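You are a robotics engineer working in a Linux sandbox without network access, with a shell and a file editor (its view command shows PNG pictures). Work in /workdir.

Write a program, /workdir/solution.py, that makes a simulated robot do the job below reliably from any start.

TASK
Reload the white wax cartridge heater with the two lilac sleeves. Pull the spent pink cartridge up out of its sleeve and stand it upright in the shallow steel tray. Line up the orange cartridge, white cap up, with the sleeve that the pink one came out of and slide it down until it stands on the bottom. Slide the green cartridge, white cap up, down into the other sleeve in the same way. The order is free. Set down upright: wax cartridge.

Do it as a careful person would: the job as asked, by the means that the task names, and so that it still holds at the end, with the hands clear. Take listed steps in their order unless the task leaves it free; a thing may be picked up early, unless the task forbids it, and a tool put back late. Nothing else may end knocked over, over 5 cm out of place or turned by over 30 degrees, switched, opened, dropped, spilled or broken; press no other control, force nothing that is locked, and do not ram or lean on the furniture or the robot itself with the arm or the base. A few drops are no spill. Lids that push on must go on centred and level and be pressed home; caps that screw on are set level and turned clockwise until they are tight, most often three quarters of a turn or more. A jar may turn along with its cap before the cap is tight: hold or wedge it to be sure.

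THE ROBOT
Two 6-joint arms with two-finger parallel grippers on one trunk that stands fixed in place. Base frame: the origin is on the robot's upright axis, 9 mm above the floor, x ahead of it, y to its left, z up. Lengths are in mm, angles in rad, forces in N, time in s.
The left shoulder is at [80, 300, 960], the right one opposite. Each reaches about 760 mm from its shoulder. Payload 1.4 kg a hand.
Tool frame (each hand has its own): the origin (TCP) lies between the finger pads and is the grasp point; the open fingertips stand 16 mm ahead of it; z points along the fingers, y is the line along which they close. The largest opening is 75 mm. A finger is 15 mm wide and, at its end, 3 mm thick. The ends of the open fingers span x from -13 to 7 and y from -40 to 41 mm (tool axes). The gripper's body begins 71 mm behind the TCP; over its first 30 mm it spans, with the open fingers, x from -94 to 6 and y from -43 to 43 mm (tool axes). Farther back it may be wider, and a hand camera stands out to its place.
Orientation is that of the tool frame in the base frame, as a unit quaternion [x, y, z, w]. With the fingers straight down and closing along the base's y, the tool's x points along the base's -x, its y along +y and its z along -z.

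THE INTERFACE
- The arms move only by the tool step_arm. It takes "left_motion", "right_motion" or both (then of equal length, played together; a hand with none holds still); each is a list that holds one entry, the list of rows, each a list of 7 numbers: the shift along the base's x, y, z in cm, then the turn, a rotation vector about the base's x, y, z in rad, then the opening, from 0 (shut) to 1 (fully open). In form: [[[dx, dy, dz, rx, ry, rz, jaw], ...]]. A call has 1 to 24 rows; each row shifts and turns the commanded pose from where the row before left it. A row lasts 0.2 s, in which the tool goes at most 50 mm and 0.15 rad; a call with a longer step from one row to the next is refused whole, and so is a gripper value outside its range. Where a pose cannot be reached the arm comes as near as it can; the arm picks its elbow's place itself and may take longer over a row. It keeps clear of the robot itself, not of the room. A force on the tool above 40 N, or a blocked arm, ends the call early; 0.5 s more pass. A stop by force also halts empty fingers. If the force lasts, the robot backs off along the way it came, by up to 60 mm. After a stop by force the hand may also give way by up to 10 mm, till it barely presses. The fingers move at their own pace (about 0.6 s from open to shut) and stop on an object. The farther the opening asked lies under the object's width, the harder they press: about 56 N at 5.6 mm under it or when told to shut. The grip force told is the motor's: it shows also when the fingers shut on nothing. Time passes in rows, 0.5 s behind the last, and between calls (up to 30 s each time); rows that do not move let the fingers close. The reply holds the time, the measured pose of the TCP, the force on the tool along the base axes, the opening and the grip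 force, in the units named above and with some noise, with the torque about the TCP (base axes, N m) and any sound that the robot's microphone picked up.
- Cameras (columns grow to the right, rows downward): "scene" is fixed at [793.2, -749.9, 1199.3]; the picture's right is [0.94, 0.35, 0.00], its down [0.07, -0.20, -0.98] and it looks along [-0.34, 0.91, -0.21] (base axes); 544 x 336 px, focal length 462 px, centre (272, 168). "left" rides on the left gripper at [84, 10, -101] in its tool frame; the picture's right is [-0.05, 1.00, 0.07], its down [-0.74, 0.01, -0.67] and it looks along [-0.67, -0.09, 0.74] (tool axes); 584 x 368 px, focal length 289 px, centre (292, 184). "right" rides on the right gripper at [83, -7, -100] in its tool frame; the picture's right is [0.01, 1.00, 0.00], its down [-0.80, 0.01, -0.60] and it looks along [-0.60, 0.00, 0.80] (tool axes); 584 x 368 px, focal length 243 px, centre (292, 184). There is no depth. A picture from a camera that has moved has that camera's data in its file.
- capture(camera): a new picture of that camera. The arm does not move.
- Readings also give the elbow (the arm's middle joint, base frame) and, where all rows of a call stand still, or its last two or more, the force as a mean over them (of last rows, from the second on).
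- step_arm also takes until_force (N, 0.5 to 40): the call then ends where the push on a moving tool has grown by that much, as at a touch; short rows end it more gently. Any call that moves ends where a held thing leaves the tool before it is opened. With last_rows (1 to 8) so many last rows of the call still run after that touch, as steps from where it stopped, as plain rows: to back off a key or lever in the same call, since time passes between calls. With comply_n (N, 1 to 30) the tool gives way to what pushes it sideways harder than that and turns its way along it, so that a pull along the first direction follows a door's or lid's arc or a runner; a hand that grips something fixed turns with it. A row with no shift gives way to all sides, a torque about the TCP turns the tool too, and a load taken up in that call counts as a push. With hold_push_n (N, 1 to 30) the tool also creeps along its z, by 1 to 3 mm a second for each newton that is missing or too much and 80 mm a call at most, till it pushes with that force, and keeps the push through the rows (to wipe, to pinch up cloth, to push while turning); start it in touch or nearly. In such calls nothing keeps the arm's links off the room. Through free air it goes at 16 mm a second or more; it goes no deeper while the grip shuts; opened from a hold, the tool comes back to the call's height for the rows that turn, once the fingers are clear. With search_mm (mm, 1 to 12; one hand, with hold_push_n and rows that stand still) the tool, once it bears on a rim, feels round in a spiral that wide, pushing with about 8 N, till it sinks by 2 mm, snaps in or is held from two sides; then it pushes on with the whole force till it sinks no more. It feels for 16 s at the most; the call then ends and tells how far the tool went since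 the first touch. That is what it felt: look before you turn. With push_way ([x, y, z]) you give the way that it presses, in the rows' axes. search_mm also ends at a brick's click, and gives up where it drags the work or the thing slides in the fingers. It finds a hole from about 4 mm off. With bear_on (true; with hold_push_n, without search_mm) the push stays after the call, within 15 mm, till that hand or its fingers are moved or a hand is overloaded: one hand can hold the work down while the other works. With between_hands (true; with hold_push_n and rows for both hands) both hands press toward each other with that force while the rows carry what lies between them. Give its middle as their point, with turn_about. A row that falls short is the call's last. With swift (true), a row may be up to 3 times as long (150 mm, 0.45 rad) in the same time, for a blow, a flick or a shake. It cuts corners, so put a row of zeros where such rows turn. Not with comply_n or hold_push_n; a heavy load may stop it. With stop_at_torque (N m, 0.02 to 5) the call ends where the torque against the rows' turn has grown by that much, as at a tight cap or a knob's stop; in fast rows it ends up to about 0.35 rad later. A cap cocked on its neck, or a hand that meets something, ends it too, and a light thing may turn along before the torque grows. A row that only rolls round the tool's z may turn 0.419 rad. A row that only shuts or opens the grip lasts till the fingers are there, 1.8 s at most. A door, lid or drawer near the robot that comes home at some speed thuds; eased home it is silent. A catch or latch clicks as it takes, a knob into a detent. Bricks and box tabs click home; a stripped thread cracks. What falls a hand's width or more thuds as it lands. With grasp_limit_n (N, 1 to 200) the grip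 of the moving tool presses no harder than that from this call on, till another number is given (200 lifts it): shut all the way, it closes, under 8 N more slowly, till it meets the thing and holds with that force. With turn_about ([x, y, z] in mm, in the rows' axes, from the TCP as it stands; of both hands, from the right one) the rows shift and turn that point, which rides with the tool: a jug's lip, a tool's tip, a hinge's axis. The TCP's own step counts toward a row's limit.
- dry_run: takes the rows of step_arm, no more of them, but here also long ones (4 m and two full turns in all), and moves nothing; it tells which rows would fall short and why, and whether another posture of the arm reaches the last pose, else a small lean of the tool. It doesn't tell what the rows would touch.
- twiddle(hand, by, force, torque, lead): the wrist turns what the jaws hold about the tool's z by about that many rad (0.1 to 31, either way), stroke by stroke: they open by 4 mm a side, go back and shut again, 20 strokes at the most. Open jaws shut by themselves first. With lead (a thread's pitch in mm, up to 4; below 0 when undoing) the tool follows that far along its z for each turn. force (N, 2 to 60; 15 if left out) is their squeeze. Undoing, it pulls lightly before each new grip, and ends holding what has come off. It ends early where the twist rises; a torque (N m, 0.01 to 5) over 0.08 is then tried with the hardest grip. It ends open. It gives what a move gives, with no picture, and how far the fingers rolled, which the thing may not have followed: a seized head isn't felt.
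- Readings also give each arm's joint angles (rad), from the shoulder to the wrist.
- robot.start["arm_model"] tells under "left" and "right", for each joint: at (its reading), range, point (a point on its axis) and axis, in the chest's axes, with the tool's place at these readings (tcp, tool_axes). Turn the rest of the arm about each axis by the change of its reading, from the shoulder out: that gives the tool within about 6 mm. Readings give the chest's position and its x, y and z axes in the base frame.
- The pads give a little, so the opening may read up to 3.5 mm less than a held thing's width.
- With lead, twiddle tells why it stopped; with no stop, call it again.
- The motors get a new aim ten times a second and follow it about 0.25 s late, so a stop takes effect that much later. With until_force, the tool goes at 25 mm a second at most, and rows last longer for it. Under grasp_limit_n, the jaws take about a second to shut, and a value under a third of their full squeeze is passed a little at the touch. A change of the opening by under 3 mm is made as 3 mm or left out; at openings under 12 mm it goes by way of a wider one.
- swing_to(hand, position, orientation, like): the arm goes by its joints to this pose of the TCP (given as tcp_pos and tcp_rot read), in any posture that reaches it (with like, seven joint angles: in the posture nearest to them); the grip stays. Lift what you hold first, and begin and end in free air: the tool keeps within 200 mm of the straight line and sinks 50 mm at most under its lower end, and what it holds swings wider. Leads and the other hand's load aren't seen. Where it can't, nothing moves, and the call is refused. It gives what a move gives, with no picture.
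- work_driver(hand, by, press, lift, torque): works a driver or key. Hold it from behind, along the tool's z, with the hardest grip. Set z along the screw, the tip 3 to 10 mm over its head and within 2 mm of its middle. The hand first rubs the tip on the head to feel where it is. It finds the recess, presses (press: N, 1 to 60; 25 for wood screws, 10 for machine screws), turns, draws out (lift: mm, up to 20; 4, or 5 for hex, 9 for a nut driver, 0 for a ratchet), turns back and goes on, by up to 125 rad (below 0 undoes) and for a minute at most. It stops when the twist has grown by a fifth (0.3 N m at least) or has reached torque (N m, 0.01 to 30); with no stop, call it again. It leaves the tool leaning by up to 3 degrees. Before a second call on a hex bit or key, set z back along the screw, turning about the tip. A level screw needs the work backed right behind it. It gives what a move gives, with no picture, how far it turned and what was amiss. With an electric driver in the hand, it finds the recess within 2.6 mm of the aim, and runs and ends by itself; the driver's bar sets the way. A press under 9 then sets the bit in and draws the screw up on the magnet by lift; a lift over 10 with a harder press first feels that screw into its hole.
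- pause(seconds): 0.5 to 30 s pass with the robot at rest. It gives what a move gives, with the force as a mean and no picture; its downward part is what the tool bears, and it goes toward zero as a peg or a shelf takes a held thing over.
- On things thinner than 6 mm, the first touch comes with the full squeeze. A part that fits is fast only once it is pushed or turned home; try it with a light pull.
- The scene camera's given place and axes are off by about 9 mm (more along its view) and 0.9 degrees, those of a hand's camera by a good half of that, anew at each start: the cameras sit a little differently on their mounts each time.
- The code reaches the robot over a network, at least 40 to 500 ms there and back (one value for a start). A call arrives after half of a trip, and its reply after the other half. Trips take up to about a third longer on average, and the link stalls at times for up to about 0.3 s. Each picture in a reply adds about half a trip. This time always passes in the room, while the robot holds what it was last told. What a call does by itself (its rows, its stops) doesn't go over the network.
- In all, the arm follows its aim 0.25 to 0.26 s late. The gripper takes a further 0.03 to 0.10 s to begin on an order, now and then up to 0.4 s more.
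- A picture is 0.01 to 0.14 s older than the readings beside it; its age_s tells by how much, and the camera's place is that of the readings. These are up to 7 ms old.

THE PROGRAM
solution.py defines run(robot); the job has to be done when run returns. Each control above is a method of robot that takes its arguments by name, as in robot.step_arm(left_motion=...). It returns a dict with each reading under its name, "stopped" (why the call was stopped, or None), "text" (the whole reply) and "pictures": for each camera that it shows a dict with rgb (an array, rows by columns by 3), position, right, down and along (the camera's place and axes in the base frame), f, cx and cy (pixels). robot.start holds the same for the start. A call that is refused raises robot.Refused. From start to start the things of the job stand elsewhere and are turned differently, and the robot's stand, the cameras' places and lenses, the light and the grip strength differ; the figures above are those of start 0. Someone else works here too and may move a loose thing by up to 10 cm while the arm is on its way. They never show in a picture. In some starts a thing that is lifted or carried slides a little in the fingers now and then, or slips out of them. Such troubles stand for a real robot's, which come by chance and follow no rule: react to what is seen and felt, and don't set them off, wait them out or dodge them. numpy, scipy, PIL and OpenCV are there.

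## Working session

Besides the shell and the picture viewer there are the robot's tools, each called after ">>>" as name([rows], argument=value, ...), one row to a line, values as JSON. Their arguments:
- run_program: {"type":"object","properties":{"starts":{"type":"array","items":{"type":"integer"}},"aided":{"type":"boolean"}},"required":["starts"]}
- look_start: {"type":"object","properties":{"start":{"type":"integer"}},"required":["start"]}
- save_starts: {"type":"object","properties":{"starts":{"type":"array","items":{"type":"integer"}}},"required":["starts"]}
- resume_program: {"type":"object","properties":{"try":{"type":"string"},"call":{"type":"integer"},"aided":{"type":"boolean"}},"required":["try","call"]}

Start 0 reads:
time_s: 0.0
left_tcp_pos: [400.8, 298.8, 899.4]
left_tcp_rot: [0.003, 1.0, -0.004, 0.004]
left_force: [-0.7, -0.5, 0.0]
left_ft_torque: [-0.03, -0.01, 0.0]
left_opening: 75.0
left_gripper_force: 0.0
left_joint angles: [0.002, 0.459, 0.0, 1.578, 1.096, 1.564, -0.005]
left_elbow: [197.0, 299.8, 1196.9]
right_tcp_pos: [397.3, -299.9, 884.7]
right_tcp_rot: [-0.002, 1.0, 0.004, 0.001]
right_force: [-0.2, -0.4, -0.2]
right_ft_torque: [0.01, 0.0, -0.01]
right_opening: 75.0
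right_gripper_force: 0.1
right_joint angles: [-0.002, 0.466, 0.0, 1.628, 1.045, 1.564, -0.007]
right_elbow: [198.9, -299.9, 1196.1]
chest position: [0.0, 0.1, 960.2]
chest axes: [[1.0, 0.0, 0.0], [0.0, 1.0, 0.0], [0.0, 0.0, 1.0]]
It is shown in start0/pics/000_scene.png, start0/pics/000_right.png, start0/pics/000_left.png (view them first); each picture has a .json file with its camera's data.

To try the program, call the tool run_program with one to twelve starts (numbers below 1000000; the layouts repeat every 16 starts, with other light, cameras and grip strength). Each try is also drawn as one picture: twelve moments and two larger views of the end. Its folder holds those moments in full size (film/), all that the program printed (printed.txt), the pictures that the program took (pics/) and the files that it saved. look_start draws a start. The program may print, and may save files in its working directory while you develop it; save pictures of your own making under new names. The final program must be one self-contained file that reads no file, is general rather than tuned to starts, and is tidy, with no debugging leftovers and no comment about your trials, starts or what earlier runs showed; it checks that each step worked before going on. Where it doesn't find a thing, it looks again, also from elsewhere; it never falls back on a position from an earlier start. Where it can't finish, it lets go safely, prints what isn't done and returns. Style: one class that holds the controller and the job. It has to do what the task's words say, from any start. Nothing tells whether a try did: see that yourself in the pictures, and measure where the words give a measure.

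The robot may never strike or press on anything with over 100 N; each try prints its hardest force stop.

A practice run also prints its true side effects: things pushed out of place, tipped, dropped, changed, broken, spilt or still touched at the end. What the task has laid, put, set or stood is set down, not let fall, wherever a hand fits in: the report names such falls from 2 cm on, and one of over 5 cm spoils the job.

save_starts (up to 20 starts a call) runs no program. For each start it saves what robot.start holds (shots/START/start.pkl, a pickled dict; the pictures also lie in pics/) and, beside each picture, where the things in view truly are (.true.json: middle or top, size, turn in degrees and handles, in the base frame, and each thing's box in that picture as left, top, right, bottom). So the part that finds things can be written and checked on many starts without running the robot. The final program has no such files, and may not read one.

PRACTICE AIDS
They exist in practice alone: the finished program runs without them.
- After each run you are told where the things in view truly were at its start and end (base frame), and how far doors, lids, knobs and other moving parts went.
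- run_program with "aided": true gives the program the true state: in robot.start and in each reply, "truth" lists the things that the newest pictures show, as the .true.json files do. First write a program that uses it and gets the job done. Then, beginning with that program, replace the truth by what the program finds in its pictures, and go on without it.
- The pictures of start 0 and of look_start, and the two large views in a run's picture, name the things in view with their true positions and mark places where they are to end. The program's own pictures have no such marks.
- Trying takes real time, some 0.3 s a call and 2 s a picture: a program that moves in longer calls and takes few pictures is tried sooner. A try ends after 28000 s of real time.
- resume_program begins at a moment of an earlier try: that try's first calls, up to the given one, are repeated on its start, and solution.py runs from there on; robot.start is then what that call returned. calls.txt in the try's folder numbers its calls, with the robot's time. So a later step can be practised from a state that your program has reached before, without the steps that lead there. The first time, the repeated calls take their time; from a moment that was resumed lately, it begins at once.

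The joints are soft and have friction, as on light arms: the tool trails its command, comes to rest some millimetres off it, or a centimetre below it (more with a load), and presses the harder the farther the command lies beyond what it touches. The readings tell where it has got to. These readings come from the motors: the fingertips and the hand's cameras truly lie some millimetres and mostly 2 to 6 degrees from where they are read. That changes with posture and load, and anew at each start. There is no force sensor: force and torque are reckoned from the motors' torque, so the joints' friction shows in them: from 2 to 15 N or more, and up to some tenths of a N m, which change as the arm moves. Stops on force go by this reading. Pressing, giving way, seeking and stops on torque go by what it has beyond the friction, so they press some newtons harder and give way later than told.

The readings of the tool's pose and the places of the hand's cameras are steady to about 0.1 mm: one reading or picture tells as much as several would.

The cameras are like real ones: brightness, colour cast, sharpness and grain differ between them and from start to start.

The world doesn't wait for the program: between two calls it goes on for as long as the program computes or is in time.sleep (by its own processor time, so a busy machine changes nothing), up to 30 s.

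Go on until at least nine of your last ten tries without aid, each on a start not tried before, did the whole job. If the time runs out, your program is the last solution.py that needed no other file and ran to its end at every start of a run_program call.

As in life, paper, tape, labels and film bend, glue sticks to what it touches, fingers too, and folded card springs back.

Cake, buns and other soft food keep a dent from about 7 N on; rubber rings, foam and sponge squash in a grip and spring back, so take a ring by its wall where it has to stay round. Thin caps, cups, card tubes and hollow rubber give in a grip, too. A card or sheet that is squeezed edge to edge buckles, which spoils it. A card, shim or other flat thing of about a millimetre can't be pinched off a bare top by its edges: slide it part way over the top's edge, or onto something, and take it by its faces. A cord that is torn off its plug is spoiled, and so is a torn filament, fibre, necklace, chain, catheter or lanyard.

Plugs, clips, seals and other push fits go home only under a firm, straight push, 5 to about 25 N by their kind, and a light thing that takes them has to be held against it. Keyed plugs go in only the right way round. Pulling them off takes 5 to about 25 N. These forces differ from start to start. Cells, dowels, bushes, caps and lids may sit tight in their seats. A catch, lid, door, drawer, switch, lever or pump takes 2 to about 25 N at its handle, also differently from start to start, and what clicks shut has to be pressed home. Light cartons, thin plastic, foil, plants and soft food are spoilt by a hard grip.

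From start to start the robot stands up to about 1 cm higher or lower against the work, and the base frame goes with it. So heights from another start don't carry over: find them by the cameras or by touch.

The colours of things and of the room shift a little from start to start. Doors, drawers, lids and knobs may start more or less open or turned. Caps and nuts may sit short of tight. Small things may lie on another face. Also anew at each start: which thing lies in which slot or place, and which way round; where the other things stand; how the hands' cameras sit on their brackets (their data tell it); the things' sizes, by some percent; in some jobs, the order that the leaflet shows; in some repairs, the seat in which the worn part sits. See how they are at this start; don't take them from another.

```bash
cd /workdir; ls -laR . | head -50; cat start0/pics/*.json; nproc; python3 -V
```

```text
.:
total 16
drwxr-xr-x  4 agent agent 4096 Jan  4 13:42 .
drwxr-xr-x 22 root  root  4096 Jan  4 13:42 ..
drwxr-xr-x  2 agent agent 4096 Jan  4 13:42 pics
drwxr-xr-x  3 agent agent 4096 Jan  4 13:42 start0

./pics:
total 8
drwxr-xr-x 2 agent agent 4096 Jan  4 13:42 .
drwxr-xr-x 4 agent agent 4096 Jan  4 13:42 ..

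./start0:
total 12
drwxr-xr-x 3 agent agent 4096 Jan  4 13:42 .
drwxr-xr-x 4 agent agent 4096 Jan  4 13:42 ..
drwxr-xr-x 2 agent agent 4096 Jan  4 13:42 pics

./start0/pics:
total 756
drwxr-xr-x 2 agent agent   4096 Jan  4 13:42 .
drwxr-xr-x 3 agent agent   4096 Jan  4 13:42 ..
-rw-r--r-- 1 agent agent    197 Jan  1  1970 000_left.json
-rw-r--r-- 1 agent agent 223146 Jan  1  1970 000_left.png
-rw-r--r-- 1 agent agent    195 Jan  1  1970 000_right.json
-rw-r--r-- 1 agent agent 249734 Jan  1  1970 000_right.png
-rw-r--r-- 1 agent agent    193 Jan  1  1970 000_scene.json
-rw-r--r-- 1 agent agent 275099 Jan  1  1970 000_scene.png
{"position": [317.1, 310.3, 1000.1], "right": [0.0575, 0.9951, -0.0806], "down": [0.7326, 0.0127, 0.6805], "along": [0.6782, -0.0982, -0.7283], "f": 288.9, "cx": 292.0, "cy": 184.0, "age_s": 0.079}{"position": [312.5, -307.5, 984.7], "right": [-0.0107, 0.9999, 0.0036], "down": [0.7978, 0.0064, 0.603], "along": [0.6029, 0.0093, -0.7978], "f": 242.6, "cx": 292.0, "cy": 184.0, "age_s": 0.077}{"position": [793.2, -749.9, 1199.3], "right": [0.9363, 0.3511, 0.0], "down": [0.0748, -0.1994, -0.9771], "along": [-0.343, 0.9149, -0.213], "f": 461.6, "cx": 272.0, "cy": 168.0, "age_s": 0.07}2
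Python 3.13.15
```

View /workdir/start0/pics/000_scene.png

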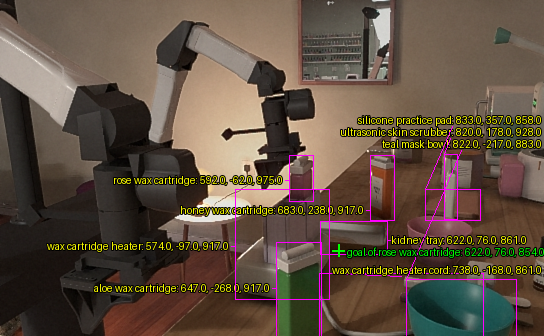

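View /workdir/start0/pics/000_right.png

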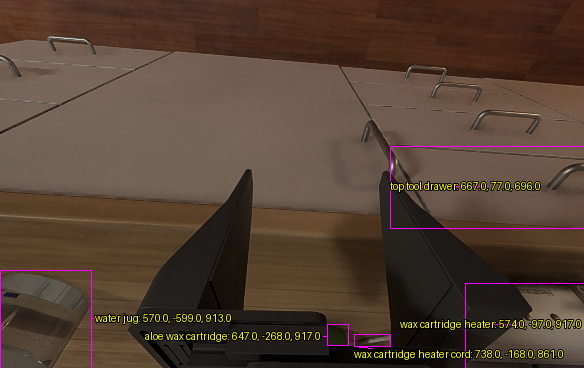

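View /workdir/start0/pics/000_left.png

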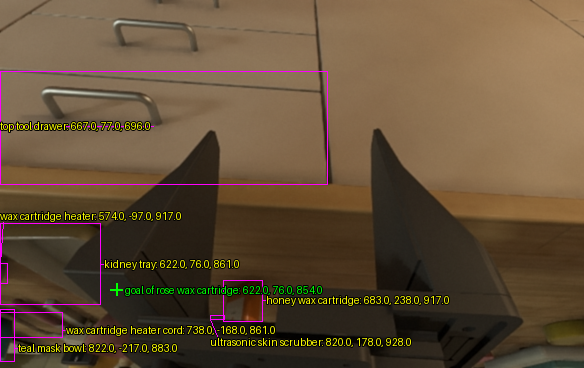

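>>> save_starts(starts=[0,1,2,3,4,5,6,7,8,9,10,11,12,13,14,15])

```text
shots/0: start.pkl, pics/000_scene.true.json, pics/000_right.true.json, pics/000_left.true.json
shots/1: start.pkl, pics/000_scene.true.json, pics/000_right.true.json, pics/000_left.true.json
shots/2: start.pkl, pics/000_scene.true.json, pics/000_right.true.json, pics/000_left.true.json
shots/3: start.pkl, pics/000_scene.true.json, pics/000_right.true.json, pics/000_left.true.json
shots/4: start.pkl, pics/000_scene.true.json, pics/000_right.true.json, pics/000_left.true.json
shots/5: start.pkl, pics/000_scene.true.json, pics/000_right.true.json, pics/000_left.true.json
shots/6: start.pkl, pics/000_scene.true.json, pics/000_right.true.json, pics/000_left.true.json
shots/7: start.pkl, pics/000_scene.true.json, pics/000_right.true.json, pics/000_left.true.json
shots/8: start.pkl, pics/000_scene.true.json, pics/000_right.true.json, pics/000_left.true.json
shots/9: start.pkl, pics/000_scene.true.json, pics/000_right.true.json, pics/000_left.true.json
shots/10: start.pkl, pics/000_scene.true.json, pics/000_right.true.json, pics/000_left.true.json
shots/11: start.pkl, pics/000_scene.true.json, pics/000_right.true.json, pics/000_left.true.json
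shots/12: start.pkl, pics/000_scene.true.json, pics/000_right.true.json, pics/000_left.true.json
shots/13: start.pkl, pics/000_scene.true.json, pics/000_right.true.json, pics/000_left.true.json
shots/14: start.pkl, pics/000_scene.true.json, pics/000_right.true.json, pics/000_left.true.json
shots/15: start.pkl, pics/000_scene.true.json, pics/000_right.true.json, pics/000_left.true.json
```

>>> look_start(start=1)

```text
time_s: 0.0
left_tcp_pos: [396.9, 300.9, 886.0]
left_tcp_rot: [0.0, 1.0, -0.003, 0.001]
left_force: [-0.7, 0.3, -0.3]
left_ft_torque: [-0.01, 0.01, -0.03]
left_opening: 74.9
left_gripper_force: 0.0
left_joint angles: [-0.005, 0.464, 0.0, 1.627, 1.049, 1.564, -0.005]
left_elbow: [198.0, 301.0, 1196.2]
right_tcp_pos: [397.6, -297.8, 884.3]
right_tcp_rot: [-0.004, 1.0, 0.003, 0.002]
right_force: [0.5, 0.3, -0.6]
right_ft_torque: [0.05, -0.02, 0.02]
right_opening: 74.9
right_gripper_force: 0.1
right_joint angles: [0.003, 0.468, 0.0, 1.63, 1.042, 1.564, -0.005]
right_elbow: [199.1, -299.0, 1196.0]
chest position: [-0.0, -0.1, 959.9]
chest axes: [[1.0, 0.0, 0.0], [0.0, 1.0, 0.0], [0.0, 0.0, 1.0]]
pictures: runs/002_start1/pics/000_scene.png, runs/002_start1/pics/000_right.png, runs/002_start1/pics/000_left.png
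```

```bash
cd /workdir; ls -R shots/0; cat shots/0/pics/000_scene.true.json; echo; python3 -c "
import pickle
d=pickle.load(open('shots/0/start.pkl','rb'))
for k,v in d.items():
    if k!='pictures': print(k,v)
for k,v in d['pictures'].items():
    print(k,{a:(b if a!='rgb' else b.shape) for a,b in v.items()})
"; pip list 2>/dev/null
```

```text
shots/0:
pics
start.pkl

shots/0/pics:
000_left.json
000_left.png
000_left.true.json
000_right.json
000_right.png
000_right.true.json
000_scene.json
000_scene.png
000_scene.true.json
{"time_s": 0.0, "things": [{"name": "rose wax cartridge", "centre": [592.0, -62.0, 975.0], "size": [50.0, 23.0, 134.0], "yaw": -94.0, "tilt": 0, "foot_top_z": [909.0, 1042.0], "box": [289, 155, 313, 201]}, {"name": "kidney tray", "top": [622.0, 76.0, 854.0], "size": [166.0, 86.0], "yaw": 3.0}, {"name": "honey wax cartridge", "centre": [683.0, 238.0, 917.0], "size": [50.0, 23.0, 134.0], "yaw": -44.0, "tilt": 0, "foot_top_z": [851.0, 984.0], "box": [370, 155, 394, 220]}, {"name": "aloe wax cartridge", "centre": [647.0, -268.0, 917.0], "size": [50.0, 23.0, 134.0], "yaw": -122.0, "tilt": 0, "foot_top_z": [851.0, 984.0], "box": [276, 242, 321, 336]}, {"name": "wax cartridge heater", "centre": [574.0, -97.0, 917.0], "size": [156.0, 105.0, 132.0], "yaw": -94.0, "tilt": 0, "foot_top_z": [851.0, 983.0], "box": [235, 189, 329, 299]}, {"name": "kidney tray", "centre": [622.0, 76.0, 861.0], "size": [180.0, 100.0, 20.0], "yaw": 3.0, "tilt": 0, "foot_top_z": [851.0, 871.0], "box": [320, 221, 387, 254]}, {"name": "water jug", "centre": [570.0, -599.0, 913.0], "size": [137.0, 96.0, 125.0], "yaw": 86.0, "tilt": 0, "foot_top_z": [851.0, 976.0], "handles": [[567.0, -659.0, 922.0]]}, {"name": "wax cartridge heater cord", "centre": [738.0, -168.0, 861.0], "corners": [[858.0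, -90.0, 879.0], [628.0, -101.0, 871.0], [687.0, -217.0, 854.0], [833.0, -147.0, 868.0]], "top_z": 879.0, "box": [319, 273, 483, 336]}, {"name": "top tool drawer", "centre": [667.0, 77.0, 696.0], "handles": [[481.0, 89.0, 727.0]], "moves": "slides", "axis": [-1.0, 0.06, 0.0], "now": 0.0, "shut_open": [0.0, 336.0]}, {"name": "teal mask bowl", "centre": [822.0, -217.0, 883.0], "size": [116.0, 116.0, 66.0], "yaw": -13.0, "tilt": 0, "foot_top_z": [851.0, 916.0], "box": [406, 279, 516, 336]}, {"name": "ultrasonic skin scrubber", "centre": [820.0, 178.0, 928.0], "size": [40.0, 18.0, 155.0], "yaw": -94.0, "tilt": 0, "foot_top_z": [851.0, 1006.0], "box": [444, 154, 457, 219]}, {"name": "silicone practice pad", "centre": [833.0, 357.0, 858.0], "size": [170.0, 110.0, 14.0], "yaw": -94.0, "tilt": 0, "foot_top_z": [851.0, 865.0], "box": [425, 189, 480, 220]}]}
stopped None
text time_s: 0.0
left_tcp_pos: [400.8, 298.8, 899.4]
left_tcp_rot: [0.003, 1.0, -0.004, 0.004]
left_force: [-0.7, -0.5, 0.0]
left_ft_torque: [-0.03, -0.01, 0.0]
left_opening: 75.0
left_gripper_force: 0.0
left_joint angles: [0.002, 0.459, 0.0, 1.578, 1.096, 1.564, -0.005]
left_elbow: [197.0, 299.8, 1196.9]
right_tcp_pos: [397.3, -299.9, 884.7]
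right_tcp_rot: [-0.002, 1.0, 0.004, 0.001]
right_force: [-0.2, -0.4, -0.2]
right_ft_torque: [0.01, 0.0, -0.01]
right_opening: 75.0
right_gripper_force: 0.1
right_joint angles: [-0.002, 0.466, 0.0, 1.628, 1.045, 1.564, -0.007]
right_elbow: [198.9, -299.9, 1196.1]
chest position: [0.0, 0.1, 960.2]
chest axes: [[1.0, 0.0, 0.0], [0.0, 1.0, 0.0], [0.0, 0.0, 1.0]]
time_s 0.0
left_tcp_pos [400.8, 298.8, 899.4]
left_tcp_rot [0.003, 1.0, -0.004, 0.004]
left_force [-0.7, -0.5, 0.0]
left_ft_torque [-0.03, -0.01, 0.0]
left_opening 75.0
left_gripper_force 0.0
left_joint angles [0.002, 0.459, 0.0, 1.578, 1.096, 1.564, -0.005]
left_elbow [197.0, 299.8, 1196.9]
right_tcp_pos [397.3, -299.9, 884.7]
right_tcp_rot [-0.002, 1.0, 0.004, 0.001]
right_force [-0.2, -0.4, -0.2]
right_ft_torque [0.01, 0.0, -0.01]
right_opening 75.0
right_gripper_force 0.1
right_joint angles [-0.002, 0.466, 0.0, 1.628, 1.045, 1.564, -0.007]
right_elbow [198.9, -299.9, 1196.1]
chest position [0.0, 0.1, 960.2]
chest axes [[1.0, 0.0, 0.0], [0.0, 1.0, 0.0], [0.0, 0.0, 1.0]]
arm_model {'left': {'at': [0.00087, 0.45937, 0.0, 1.57778, 1.09607, 1.56329, -0.00576], 'range': [[-2.58309, 3.01942], [-1.53589, 2.05949], [0.0, 0.0], [0.03491, 3.05433], [-1.53589, 1.53589], [0.03491, 3.10669], [-2.05949, 2.05949]], 'point': [[60.0, 300.0, -40.9], [80.0, 300.0, 0.0], [80.0, 300.0, 0.0], [197.0, 299.9, 236.6], [442.9, 299.6, 180.1], [483.0, 299.6, 106.4], [443.8, 299.4, 70.8]], 'axis': [[0.0, 0.0, -1.0], [0.0009, 1.0, 0.0], [0.0, 0.0, 0.0], [0.0009, 1.0, 0.0], [0.0009, 1.0, 0.0], [1.0, -0.0009, 0.0085], [-0.0085, 0.0076, 0.9999]], 'slides': [False, False, False, False, False, False, False], 'tcp': [400.9, 298.7, -60.6], 'tool_axes': [[-0.9999, 0.0067, -0.0085], [0.0067, 1.0, -0.0075], [0.0085, -0.0076, -0.9999]]}, 'right': {'at':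 [-0.00244, 0.46653, 0.0, 1.62874, 1.04475, 1.56382, -0.00628], 'range': [[-2.58309, 3.01942], [-1.53589, 2.05949], [0.0, 0.0], [0.03491, 3.05433], [-1.53589, 1.53589], [0.03491, 3.10669], [-2.05949, 2.05949]], 'point': [[60.0, -300.0, -40.9], [80.0, -300.0, 0.0], [80.0, -300.0, 0.0], [198.7, -300.3, 235.8], [440.8, -300.9, 165.0], [480.5, -301.0, 91.1], [441.0, -300.7, 55.7]], 'axis': [[0.0, 0.0, 1.0], [0.0024, 1.0, 0.0], [0.0, 0.0, 0.0], [0.0024, 1.0, 0.0], [0.0024, 1.0, 0.0], [-1.0, 0.0024, -0.0016], [0.0016, 0.0071, -1.0]], 'slides': [False, False, False, False, False, False, False], 'tcp': [397.2, -299.9, -75.3], 'tool_axes': [[-1.0, -0.0039, -0.0016], [-0.0039, 1.0, 0.007], [0.0016, 0.0071, -1.0]]}}
scene {'position': array([ 793.2, -749.9, 1199.3]), 'right': array([0.9363, 0.3511, 0.    ]), 'down': array([ 0.0748, -0.1994, -0.9771]), 'along': array([-0.343 ,  0.9149, -0.213 ]), 'f': 461.6, 'cx': 272.0, 'cy': 168.0, 'age_s': 0.07, 'rgb': (336, 544, 3)}
right {'position': array([ 312.5, -307.5,  984.7]), 'right': array([-0.0107,  0.9999,  0.0036]), 'down': array([0.7978, 0.0064, 0.603 ]), 'along': array([ 0.6029,  0.0093, -0.7978]), 'f': 242.6, 'cx': 292.0, 'cy': 184.0, 'age_s': 0.077, 'rgb': (368, 584, 3)}
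left {'position': array([ 317.1,  310.3, 1000.1]), 'right': array([ 0.0575,  0.9951, -0.0806]), 'down': array([0.7326, 0.0127, 0.6805]), 'along': array([ 0.6782, -0.0982, -0.7283]), 'f': 288.9, 'cx': 292.0, 'cy': 184.0, 'age_s': 0.079, 'rgb': (368, 584, 3)}
```

View /workdir/runs/002_start1/pics/000_scene.png

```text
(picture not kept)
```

```bash
cd /workdir; mkdir -p dev; cat > dev/sum.py <<'E'
import pickle,json,numpy as np,sys
from PIL import Image
for s in range(16):
    d=pickle.load(open(f'shots/{s}/start.pkl','rb'))
    T={}
    for c in ['scene','left','right']:
        for t in json.load(open(f'shots/{s}/pics/000_{c}.true.json'))['things']:
            T[t['name']+('_top' if 'top' in t else '')]=t
    p=d['pictures']
    print('==',s,'scene',p['scene']['position'],p['scene']['along'],p['scene']['f'],p['scene']['rgb'].shape,'L',p['left']['f'],p['left']['rgb'].shape,'R',p['right']['f'],p['right']['rgb'].shape)
    for n,t in sorted(T.items()):
        if 'drawer' in n: continue
        print('   ',n,t.get('centre',t.get('top')),t.get('size'),t.get('yaw'),t.get('foot_top_z'))
for k in range(4):
    W=Image.new('RGB',(2*816,2*504))
    for i in range(4):
        im=Image.open(f'shots/{k*4+i}/pics/000_scene.png').convert('RGB').resize((816,504),Image.LANCZOS)
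        W.paste(im,((i%2)*816,(i//2)*504))
    W.save(f'dev/m{k}.png')
E
python3 dev/sum.py
```

```text
== 0 scene [ 793.2 -749.9 1199.3] [-0.343   0.9149 -0.213 ] 461.6 (336, 544, 3) L 288.9 (368, 584, 3) R 242.6 (368, 584, 3)
    aloe wax cartridge [647.0, -268.0, 917.0] [50.0, 23.0, 134.0] -122.0 [851.0, 984.0]
    honey wax cartridge [683.0, 238.0, 917.0] [50.0, 23.0, 134.0] -44.0 [851.0, 984.0]
    kidney tray [622.0, 76.0, 861.0] [180.0, 100.0, 20.0] 3.0 [851.0, 871.0]
    kidney tray_top [622.0, 76.0, 854.0] [166.0, 86.0] 3.0 None
    rose wax cartridge [592.0, -62.0, 975.0] [50.0, 23.0, 134.0] -94.0 [909.0, 1042.0]
    silicone practice pad [833.0, 357.0, 858.0] [170.0, 110.0, 14.0] -94.0 [851.0, 865.0]
    teal mask bowl [822.0, -217.0, 883.0] [116.0, 116.0, 66.0] -13.0 [851.0, 916.0]
    ultrasonic skin scrubber [820.0, 178.0, 928.0] [40.0, 18.0, 155.0] -94.0 [851.0, 1006.0]
    water jug [570.0, -599.0, 913.0] [137.0, 96.0, 125.0] 86.0 [851.0, 976.0]
    wax cartridge heater [574.0, -97.0, 917.0] [156.0, 105.0, 132.0] -94.0 [851.0, 983.0]
    wax cartridge heater cord [738.0, -168.0, 861.0] None None None
== 1 scene [ 982.8 1029.3 1330.6] [-0.3788 -0.8831 -0.2768] 461.6 (336, 544, 3) L 265.5 (368, 584, 3) R 276.4 (368, 584, 3)
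    aloe wax cartridge [678.0, -265.0, 923.0] [50.0, 23.0, 134.0] -63.0 [857.0, 990.0]
    honey wax cartridge [558.0, 244.0, 923.0] [50.0, 23.0, 134.0] -142.0 [857.0, 990.0]
    kidney tray [634.0, 120.0, 867.0] [180.0, 100.0, 20.0] -17.0 [857.0, 877.0]
    kidney tray_top [634.0, 120.0, 860.0] [166.0, 86.0] -17.0 None
    left cartridge sleeve_top [613.0, -25.0, 915.0] [56.0, 29.0] -88.0 None
    open clay mask pot [845.0, -282.0, 877.0] [72.0, 72.0, 40.0] -88.0 [857.0, 897.0]
    rose wax cartridge [613.0, -25.0, 981.0] [50.0, 23.0, 134.0] -88.0 [915.0, 1048.0]
    silicone practice pad [810.0, 417.0, 864.0] [170.0, 110.0, 14.0] -88.0 [857.0, 871.0]
    teal mask bowl [780.0, -149.0, 889.0] [116.0, 116.0, 66.0] -50.0 [857.0, 922.0]
    ultrasonic skin scrubber [815.0, 237.0, 934.0] [40.0, 18.0, 155.0] -88.0 [857.0, 1012.0]
    water jug [646.0, -561.0, 919.0] [137.0, 96.0, 125.0] 92.0 [857.0, 982.0]
    wax cartridge heater [599.0, -62.0, 923.0] [156.0, 105.0, 132.0] -88.0 [857.0, 989.0]
    wax cartridge heater cord [779.0, -99.0, 870.0] None None None
    wax cartridge heater switch [533.0, -14.0, 882.0] None None None
== 2 scene [ 906.6  704.6 1188.3] [-0.5397 -0.8173 -0.202 ] 456.2 (336, 544, 3) L 295.0 (368, 584, 3) R 279.5 (368, 584, 3)
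    aloe wax cartridge [604.0, -253.0, 928.0] [50.0, 23.0, 134.0] -160.0 [861.0, 995.0]
    honey wax cartridge [721.0, 227.0, 928.0] [50.0, 23.0, 134.0] -116.0 [861.0, 995.0]
    kidney tray [629.0, 49.0, 871.0] [180.0, 100.0, 20.0] -24.0 [861.0, 881.0]
    kidney tray_top [629.0, 49.0, 864.0] [166.0, 86.0] -24.0 None
    left cartridge sleeve_top [582.0, -85.0, 919.0] [56.0, 29.0] -97.0 None
    rose wax cartridge [582.0, -85.0, 986.0] [50.0, 23.0, 134.0] -97.0 [919.0, 1053.0]
    teal mask bowl [791.0, -256.0, 894.0] [116.0, 116.0, 66.0] -7.0 [861.0, 927.0]
    ultrasonic skin scrubber power button [810.0, 144.0, 953.0] None None None
    water jug [533.0, -619.0, 924.0] [137.0, 96.0, 125.0] 83.0 [861.0, 987.0]
    wax bead cup [760.0, -484.0, 904.0] [72.0, 68.0, 85.0] -7.0 [861.0, 947.0]
    wax cartridge heater [563.0, -119.0, 927.0] [156.0, 105.0, 132.0] -97.0 [861.0, 993.0]
    wax cartridge heater cord [722.0, -198.0, 872.0] None None None
    wax cartridge heater switch [505.0, -62.0, 887.0] None None None
== 3 scene [1091.9  640.6 1175.2] [-0.7397 -0.638  -0.2138] 424.1 (336, 544, 3) L 255.6 (368, 584, 3) R 272.2 (368, 584, 3)
    aloe wax cartridge [634.0, -200.0, 918.0] [50.0, 23.0, 134.0] -38.0 [851.0, 985.0]
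    honey wax cartridge [542.0, 354.0, 918.0] [50.0, 23.0, 134.0] 180.0 [851.0, 985.0]
    kidney tray [666.0, 119.0, 861.0] [180.0, 100.0, 20.0] -17.0 [851.0, 871.0]
    kidney tray_top [666.0, 119.0, 854.0] [166.0, 86.0] -17.0 None
    left cartridge sleeve_top [632.0, -37.0, 909.0] [56.0, 29.0] -89.0 None
    right cartridge sleeve_top [633.0, -109.0, 909.0] [56.0, 29.0] -89.0 None
    rose wax cartridge [632.0, -37.0, 976.0] [50.0, 23.0, 134.0] -89.0 [909.0, 1043.0]
    ultrasonic skin scrubber [838.0, 222.0, 929.0] [40.0, 18.0, 155.0] -89.0 [851.0, 1006.0]
    water jug [656.0, -573.0, 914.0] [137.0, 96.0, 125.0] 91.0 [851.0, 977.0]
    wax cartridge heater [617.0, -73.0, 917.0] [156.0, 105.0, 132.0] -89.0 [851.0, 983.0]
    wax cartridge heater cord [785.0, -124.0, 866.0] None None None
    wax cartridge heater switch [552.0, -25.0, 877.0] None None None
== 4 scene [ 828.9 -816.6 1370.6] [-0.3182  0.842  -0.4356] 425.2 (336, 544, 3) L 299.2 (368, 584, 3) R 275.7 (368, 584, 3)
    aloe wax cartridge [639.0, -400.0, 926.0] [50.0, 23.0, 134.0] -138.0 [859.0, 992.0]
    honey wax cartridge [628.0, 265.0, 926.0] [50.0, 23.0, 134.0] -157.0 [859.0, 992.0]
    kidney tray [636.0, 88.0, 869.0] [180.0, 100.0, 20.0] 9.0 [859.0, 879.0]
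    kidney tray_top [636.0, 88.0, 862.0] [166.0, 86.0] 9.0 None
    open clay mask pot [826.0, -321.0, 879.0] [72.0, 72.0, 40.0] -91.0 [859.0, 899.0]
    right cartridge sleeve_top [607.0, -124.0, 917.0] [56.0, 29.0] -91.0 None
    rose wax cartridge [608.0, -52.0, 984.0] [50.0, 23.0, 134.0] -91.0 [917.0, 1050.0]
    silicone practice pad [828.0, 379.0, 866.0] [170.0, 110.0, 14.0] -91.0 [859.0, 873.0]
    teal mask bowl [819.0, -192.0, 892.0] [116.0, 116.0, 66.0] 1.0 [859.0, 925.0]
    ultrasonic skin scrubber [824.0, 199.0, 936.0] [40.0, 18.0, 155.0] -91.0 [859.0, 1014.0]
    water jug [612.0, -588.0, 922.0] [137.0, 96.0, 125.0] 89.0 [859.0, 984.0]
    wax bead cup [825.0, -431.0, 902.0] [72.0, 68.0, 85.0] -1.0 [859.0, 944.0]
    wax cartridge heater [592.0, -88.0, 925.0] [156.0, 105.0, 132.0] -91.0 [859.0, 991.0]
    wax cartridge heater cord [761.0, -140.0, 879.0] None None None
== 5 scene [1020.5 -596.2 1302.8] [-0.6495  0.6706 -0.3582] 445.8 (336, 544, 3) L 290.6 (368, 584, 3) R 293.5 (368, 584, 3)
    aloe wax cartridge [699.0, -254.0, 927.0] [50.0, 23.0, 134.0] 31.0 [860.0, 993.0]
    honey wax cartridge [555.0, 220.0, 927.0] [50.0, 23.0, 134.0] 64.0 [860.0, 993.0]
    honey wax tin [776.0, 526.0, 904.0] [101.0, 101.0, 88.0] -84.0 [860.0, 948.0]
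    kidney tray [627.0, 29.0, 870.0] [180.0, 100.0, 20.0] -12.0 [860.0, 880.0]
    kidney tray_top [627.0, 29.0, 863.0] [166.0, 86.0] -12.0 None
    left cartridge sleeve_top [615.0, -109.0, 918.0] [56.0, 29.0] -84.0 None
    rose wax cartridge [615.0, -109.0, 985.0] [50.0, 23.0, 134.0] -84.0 [918.0, 1051.0]
    silicone practice pad [782.0, 345.0, 867.0] [170.0, 110.0, 14.0] -84.0 [860.0, 874.0]
    teal mask bowl [832.0, -228.0, 893.0] [116.0, 116.0, 66.0] 34.0 [860.0, 925.0]
    ultrasonic skin scrubber [799.0, 166.0, 937.0] [40.0, 18.0, 155.0] -84.0 [860.0, 1015.0]
    wax cartridge heater [604.0, -146.0, 926.0] [156.0, 105.0, 132.0] -84.0 [860.0, 992.0]
    wax cartridge heater cord [779.0, -178.0, 880.0] None None None
    wax cartridge heater switch [535.0, -104.0, 885.0] None None None
== 6 scene [1092.   538.  1253.9] [-0.7407 -0.6077 -0.2864] 459.1 (336, 544, 3) L 249.9 (368, 584, 3) R 285.1 (368, 584, 3)
    aloe wax cartridge [519.0, -373.0, 919.0] [50.0, 23.0, 134.0] 24.0 [853.0, 986.0]
    honey wax cartridge [670.0, 155.0, 919.0] [50.0, 23.0, 134.0] -147.0 [853.0, 986.0]
    kidney tray [616.0, -2.0, 863.0] [180.0, 100.0, 20.0] 4.0 [853.0, 873.0]
    kidney tray_top [616.0, -2.0, 856.0] [166.0, 86.0] 4.0 None
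    left cartridge sleeve_top [577.0, -135.0, 911.0] [56.0, 29.0] -96.0 None
    mask brush [817.0, -199.0, 859.0] [167.0, 28.0, 13.0] -6.0 [853.0, 866.0]
    open clay mask pot [772.0, -421.0, 873.0] [72.0, 72.0, 40.0] -96.0 [853.0, 893.0]
    right cartridge sleeve_top [570.0, -206.0, 911.0] [56.0, 29.0] -96.0 None
    rose wax cartridge [577.0, -135.0, 977.0] [50.0, 23.0, 134.0] -96.0 [911.0, 1044.0]
    teal mask bowl [754.0, -301.0, 885.0] [116.0, 116.0, 66.0] -44.0 [853.0, 918.0]
    water jug [536.0, -670.0, 915.0] [137.0, 96.0, 125.0] 84.0 [853.0, 978.0]
    wax bead cup [761.0, -530.0, 895.0] [72.0, 68.0, 85.0] -6.0 [853.0, 938.0]
    wax cartridge heater [558.0, -169.0, 919.0] [156.0, 105.0, 132.0] -96.0 [853.0, 985.0]
    wax cartridge heater cord [724.0, -238.0, 867.0] None None None
    wax cartridge heater switch [499.0, -113.0, 878.0] None None None
== 7 scene [1071.3  545.8 1239.5] [-0.7236 -0.6288 -0.2846] 426.4 (336, 544, 3) L 253.3 (368, 584, 3) R 256.3 (368, 584, 3)
    aloe wax cartridge [544.0, -369.0, 923.0] [50.0, 23.0, 134.0] 55.0 [856.0, 990.0]
    honey wax cartridge [545.0, 197.0, 923.0] [50.0, 23.0, 134.0] 35.0 [856.0, 990.0]
    kidney tray [647.0, 21.0, 866.0] [180.0, 100.0, 20.0] 11.0 [856.0, 876.0]
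    kidney tray_top [647.0, 21.0, 859.0] [166.0, 86.0] 11.0 None
    left cartridge sleeve_top [598.0, -129.0, 914.0] [56.0, 29.0] -94.0 None
    mask brush [816.0, -193.0, 863.0] [167.0, 28.0, 13.0] -14.0 [856.0, 869.0]
    open clay mask pot [801.0, -410.0, 876.0] [72.0, 72.0, 40.0] -94.0 [856.0, 896.0]
    right cartridge sleeve_top [593.0, -201.0, 914.0] [56.0, 29.0] -94.0 None
    rose wax cartridge [598.0, -129.0, 981.0] [50.0, 23.0, 134.0] -94.0 [914.0, 1048.0]
    silicone practice pad [843.0, 289.0, 863.0] [170.0, 110.0, 14.0] -94.0 [856.0, 870.0]
    teal mask bowl [814.0, -291.0, 889.0] [116.0, 116.0, 66.0] -4.0 [856.0, 922.0]
    water jug [572.0, -665.0, 919.0] [137.0, 96.0, 125.0] 86.0 [856.0, 982.0]
    wax cartridge heater [580.0, -164.0, 922.0] [156.0, 105.0, 132.0] -94.0 [856.0, 988.0]
    wax cartridge heater cord [743.0, -236.0, 867.0] None None None
    wax cartridge heater switch [520.0, -109.0, 882.0] None None None
== 8 scene [ 783.5 -796.9 1344.9] [-0.3056  0.8667 -0.3943] 446.0 (336, 544, 3) L 253.0 (368, 584, 3) R 247.8 (368, 584, 3)
    aloe wax cartridge [644.0, -343.0, 934.0] [50.0, 23.0, 134.0] -118.0 [867.0, 1001.0]
    honey wax cartridge [660.0, 220.0, 934.0] [50.0, 23.0, 134.0] 70.0 [867.0, 1001.0]
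    kidney tray [640.0, 52.0, 877.0] [180.0, 100.0, 20.0] 6.0 [867.0, 887.0]
    kidney tray_top [640.0, 52.0, 870.0] [166.0, 86.0] 6.0 None
    right cartridge sleeve_top [598.0, -171.0, 925.0] [56.0, 29.0] -92.0 None
    rose wax cartridge [600.0, -99.0, 992.0] [50.0, 23.0, 134.0] -92.0 [925.0, 1059.0]
    silicone practice pad [826.0, 329.0, 874.0] [170.0, 110.0, 14.0] -92.0 [867.0, 881.0]
    teal mask bowl [799.0, -248.0, 900.0] [116.0, 116.0, 66.0] -56.0 [867.0, 933.0]
    water jug [597.0, -636.0, 930.0] [137.0, 96.0, 125.0] 88.0 [867.0, 992.0]
    wax cartridge heater [584.0, -135.0, 933.0] [156.0, 105.0, 132.0] -92.0 [867.0, 999.0]
    wax cartridge heater cord [751.0, -193.0, 882.0] None None None
    wax cartridge heater switch [521.0, -83.0, 893.0] None None None
== 9 scene [1033.2  605.7 1242.5] [-0.6608 -0.6919 -0.2909] 431.6 (336, 544, 3) L 264.1 (368, 584, 3) R 269.9 (368, 584, 3)
    aloe wax cartridge [629.0, -378.0, 918.0] [50.0, 23.0, 134.0] 28.0 [852.0, 985.0]
    honey wax cartridge [521.0, 294.0, 918.0] [50.0, 23.0, 134.0] -7.0 [852.0, 985.0]
    kidney tray [643.0, 53.0, 862.0] [180.0, 100.0, 20.0] 10.0 [852.0, 872.0]
    kidney tray_top [643.0, 53.0, 855.0] [166.0, 86.0] 10.0 None
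    left cartridge sleeve_top [592.0, -96.0, 910.0] [56.0, 29.0] -93.0 None
    open clay mask pot [799.0, -374.0, 872.0] [72.0, 72.0, 40.0] -93.0 [852.0, 892.0]
    right cartridge sleeve_top [588.0, -168.0, 910.0] [56.0, 29.0] -93.0 None
    rose wax cartridge [592.0, -96.0, 976.0] [50.0, 23.0, 134.0] -93.0 [910.0, 1043.0]
    teal mask bowl [790.0, -252.0, 884.0] [116.0, 116.0, 66.0] 7.0 [852.0, 917.0]
    water jug [574.0, -632.0, 914.0] [137.0, 96.0, 125.0] 87.0 [852.0, 977.0]
    wax bead cup [793.0, -484.0, 894.0] [72.0, 68.0, 85.0] -3.0 [852.0, 937.0]
    wax cartridge heater [575.0, -131.0, 918.0] [156.0, 105.0, 132.0] -93.0 [852.0, 984.0]
    wax cartridge heater cord [739.0, -196.0, 864.0] None None None
    wax cartridge heater switch [513.0, -78.0, 877.0] None None None
== 10 scene [ 569.1 -776.9 1214.4] [-0.1124  0.9691 -0.2197] 461.6 (336, 544, 3) L 295.6 (368, 584, 3) R 258.8 (368, 584, 3)
    aloe wax cartridge [551.0, -252.0, 928.0] [50.0, 23.0, 134.0] 138.0 [861.0, 994.0]
    honey wax cartridge [625.0, 402.0, 928.0] [50.0, 23.0, 134.0] 58.0 [861.0, 994.0]
    kidney tray [593.0, 202.0, 871.0] [180.0, 100.0, 20.0] 3.0 [861.0, 881.0]
    left cartridge sleeve_top [573.0, 46.0, 919.0] [56.0, 29.0] -84.0 None
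    oil cupboard door [537.0, -340.0, 460.0] None None None
    open clay mask pot [822.0, -194.0, 881.0] [72.0, 72.0, 40.0] -84.0 [861.0, 901.0]
    pink mask bowl [796.0, 199.0, 891.0] [104.0, 104.0, 61.0] -19.0 [861.0, 921.0]
    right cartridge sleeve_top [581.0, -25.0, 919.0] [56.0, 29.0] -84.0 None
    rose wax cartridge [573.0, 46.0, 986.0] [50.0, 23.0, 134.0] -84.0 [919.0, 1052.0]
    silicone practice pad [738.0, 501.0, 868.0] [170.0, 110.0, 14.0] -84.0 [861.0, 875.0]
    ultrasonic skin scrubber [756.0, 322.0, 938.0] [40.0, 18.0, 155.0] -84.0 [861.0, 1016.0]
    water jug [643.0, -486.0, 923.0] [137.0, 96.0, 125.0] 96.0 [861.0, 986.0]
    wax cartridge heater [561.0, 9.0, 927.0] [156.0, 105.0, 132.0] -84.0 [861.0, 993.0]
    wax cartridge heater cord [735.0, -30.0, 872.0] None None None
== 11 scene [ 935.9 -684.1 1358. ] [-0.5103  0.737  -0.4432] 409.0 (336, 544, 3) L 293.7 (368, 584, 3) R 276.3 (368, 584, 3)
    aloe wax cartridge [650.0, -374.0, 934.0] [50.0, 23.0, 134.0] -9.0 [868.0, 1001.0]
    honey wax cartridge [543.0, 167.0, 934.0] [50.0, 23.0, 134.0] -24.0 [868.0, 1001.0]
    kidney tray [615.0, 2.0, 878.0] [180.0, 100.0, 20.0] 10.0 [868.0, 888.0]
    kidney tray_top [615.0, 2.0, 871.0] [166.0, 86.0] 10.0 None
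    left cartridge sleeve_top [568.0, -133.0, 926.0] [56.0, 29.0] -95.0 None
    mask brush [816.0, -196.0, 874.0] [167.0, 28.0, 13.0] -11.0 [868.0, 881.0]
    mask spatula [815.0, -147.0, 874.0] [170.0, 25.0, 12.0] -5.0 [868.0, 880.0]
    right cartridge sleeve_top [562.0, -205.0, 926.0] [56.0, 29.0] -95.0 None
    rose wax cartridge [568.0, -133.0, 992.0] [50.0, 23.0, 134.0] -95.0 [926.0, 1059.0]
    silicone practice pad [822.0, 279.0, 875.0] [170.0, 110.0, 14.0] -95.0 [868.0, 882.0]
    teal mask bowl [753.0, -289.0, 900.0] [116.0, 116.0, 66.0] -49.0 [868.0, 933.0]
    wax cartridge heater [549.0, -168.0, 934.0] [156.0, 105.0, 132.0] -95.0 [868.0, 1000.0]
    wax cartridge heater cord [716.0, -232.0, 887.0] None None None
    wax cartridge heater switch [490.0, -112.0, 893.0] None None None
== 12 scene [1052.2 -999.4 1465.2] [-0.3935  0.848  -0.355 ] 461.6 (336, 544, 3) L 300.4 (368, 584, 3) R 303.2 (368, 584, 3)
    aloe wax cartridge [558.0, -295.0, 936.0] [50.0, 23.0, 134.0] 94.0 [869.0, 1003.0]
    honey wax cartridge [707.0, 285.0, 936.0] [50.0, 23.0, 134.0] -131.0 [869.0, 1003.0]
    kidney tray [629.0, 182.0, 879.0] [180.0, 100.0, 20.0] -4.0 [869.0, 889.0]
    kidney tray_top [629.0, 182.0, 872.0] [166.0, 86.0] -4.0 None
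    right cartridge sleeve_top [627.0, -44.0, 927.0] [56.0, 29.0] -85.0 None
    rose wax cartridge [620.0, 28.0, 994.0] [50.0, 23.0, 134.0] -85.0 [927.0, 1061.0]
    silicone practice pad [792.0, 480.0, 876.0] [170.0, 110.0, 14.0] -85.0 [869.0, 883.0]
    ultrasonic skin scrubber [807.0, 301.0, 947.0] [40.0, 18.0, 155.0] -85.0 [869.0, 1024.0]
    water jug [683.0, -505.0, 932.0] [137.0, 96.0, 125.0] 95.0 [869.0, 994.0]
    wax cartridge heater [608.0, -9.0, 935.0] [156.0, 105.0, 132.0] -85.0 [869.0, 1001.0]
    wax cartridge heater switch [540.0, 34.0, 895.0] None None None
== 13 scene [1049.7  560.9 1179.6] [-0.7392 -0.639  -0.2128] 435.5 (336, 544, 3) L 292.4 (368, 584, 3) R 256.3 (368, 584, 3)
    aloe wax cartridge [465.0, -389.0, 919.0] [50.0, 23.0, 134.0] -122.0 [852.0, 985.0]
    honey wax cartridge [631.0, 226.0, 919.0] [50.0, 23.0, 134.0] 147.0 [852.0, 985.0]
    kidney tray [591.0, 56.0, 862.0] [180.0, 100.0, 20.0] -17.0 [852.0, 872.0]
    kidney tray_top [591.0, 56.0, 855.0] [166.0, 86.0] -17.0 None
    left cartridge sleeve_top [554.0, -100.0, 910.0] [56.0, 29.0] -92.0 None
    right cartridge sleeve_top [552.0, -172.0, 910.0] [56.0, 29.0] -92.0 None
    rose wax cartridge [554.0, -100.0, 977.0] [50.0, 23.0, 134.0] -92.0 [910.0, 1043.0]
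    teal mask bowl [725.0, -242.0, 885.0] [116.0, 116.0, 66.0] 33.0 [852.0, 918.0]
    ultrasonic skin scrubber [773.0, 148.0, 929.0] [40.0, 18.0, 155.0] -92.0 [852.0, 1007.0]
    water jug [549.0, -636.0, 915.0] [137.0, 96.0, 125.0] 88.0 [852.0, 977.0]
    wax cartridge heater [537.0, -135.0, 918.0] [156.0, 105.0, 132.0] -92.0 [852.0, 984.0]
    wax cartridge heater cord [707.0, -186.0, 875.0] None None None
    wax cartridge heater switch [474.0, -83.0, 878.0] None None None
== 14 scene [ 947.2 -655.4 1358. ] [-0.4768  0.7808 -0.4038] 461.6 (336, 544, 3) L 282.1 (368, 584, 3) R 248.1 (368, 584, 3)
    aloe wax cartridge [591.0, -269.0, 927.0] [50.0, 23.0, 134.0] 98.0 [860.0, 993.0]
    honey wax cartridge [731.0, 214.0, 927.0] [50.0, 23.0, 134.0] -105.0 [860.0, 993.0]
    kidney tray [635.0, 56.0, 870.0] [180.0, 100.0, 20.0] -15.0 [860.0, 880.0]
    kidney tray_top [635.0, 56.0, 863.0] [166.0, 86.0] -15.0 None
    left cartridge sleeve_top [593.0, -75.0, 918.0] [56.0, 29.0] -92.0 None
    right cartridge sleeve_top [590.0, -147.0, 918.0] [56.0, 29.0] -92.0 None
    rose wax cartridge [593.0, -75.0, 985.0] [50.0, 23.0, 134.0] -92.0 [918.0, 1051.0]
    silicone practice pad [825.0, 350.0, 867.0] [170.0, 110.0, 14.0] -92.0 [860.0, 874.0]
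    teal mask bowl [784.0, -227.0, 893.0] [116.0, 116.0, 66.0] -40.0 [860.0, 925.0]
    ultrasonic skin scrubber [815.0, 170.0, 937.0] [40.0, 18.0, 155.0] -92.0 [860.0, 1015.0]
    water jug [582.0, -612.0, 922.0] [137.0, 96.0, 125.0] 88.0 [860.0, 985.0]
    wax cartridge heater [576.0, -110.0, 926.0] [156.0, 105.0, 132.0] -92.0 [860.0, 992.0]
    wax cartridge heater cord [745.0, -168.0, 879.0] None None None
    wax cartridge heater switch [514.0, -58.0, 885.0] None None None
== 15 scene [1017.6 -954.3 1488.4] [-0.4334  0.8132 -0.3884] 461.6 (336, 544, 3) L 298.5 (368, 584, 3) R 252.3 (368, 584, 3)
    aloe wax cartridge [489.0, -232.0, 919.0] [50.0, 23.0, 134.0] -26.0 [852.0, 985.0]
    honey wax cartridge [653.0, 305.0, 919.0] [50.0, 23.0, 134.0] -83.0 [852.0, 985.0]
    kidney tray [584.0, 70.0, 862.0] [180.0, 100.0, 20.0] 1.0 [852.0, 872.0]
    kidney tray_top [584.0, 70.0, 855.0] [166.0, 86.0] 1.0 None
    right cartridge sleeve_top [564.0, -137.0, 910.0] [56.0, 29.0] -89.0 None
    rose wax cartridge [563.0, -65.0, 977.0] [50.0, 23.0, 134.0] -89.0 [910.0, 1043.0]
    silicone practice pad [769.0, 372.0, 859.0] [170.0, 110.0, 14.0] -89.0 [852.0, 866.0]
    ultrasonic skin scrubber [770.0, 192.0, 929.0] [40.0, 18.0, 155.0] -89.0 [852.0, 1007.0]
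    water jug [585.0, -602.0, 915.0] [137.0, 96.0, 125.0] 91.0 [852.0, 977.0]
    wax cartridge heater [548.0, -102.0, 918.0] [156.0, 105.0, 132.0] -89.0 [852.0, 984.0]
    wax cartridge heater cord [715.0, -143.0, 874.0] None None None
    wax cartridge heater switch [483.0, -53.0, 878.0] None None None
```

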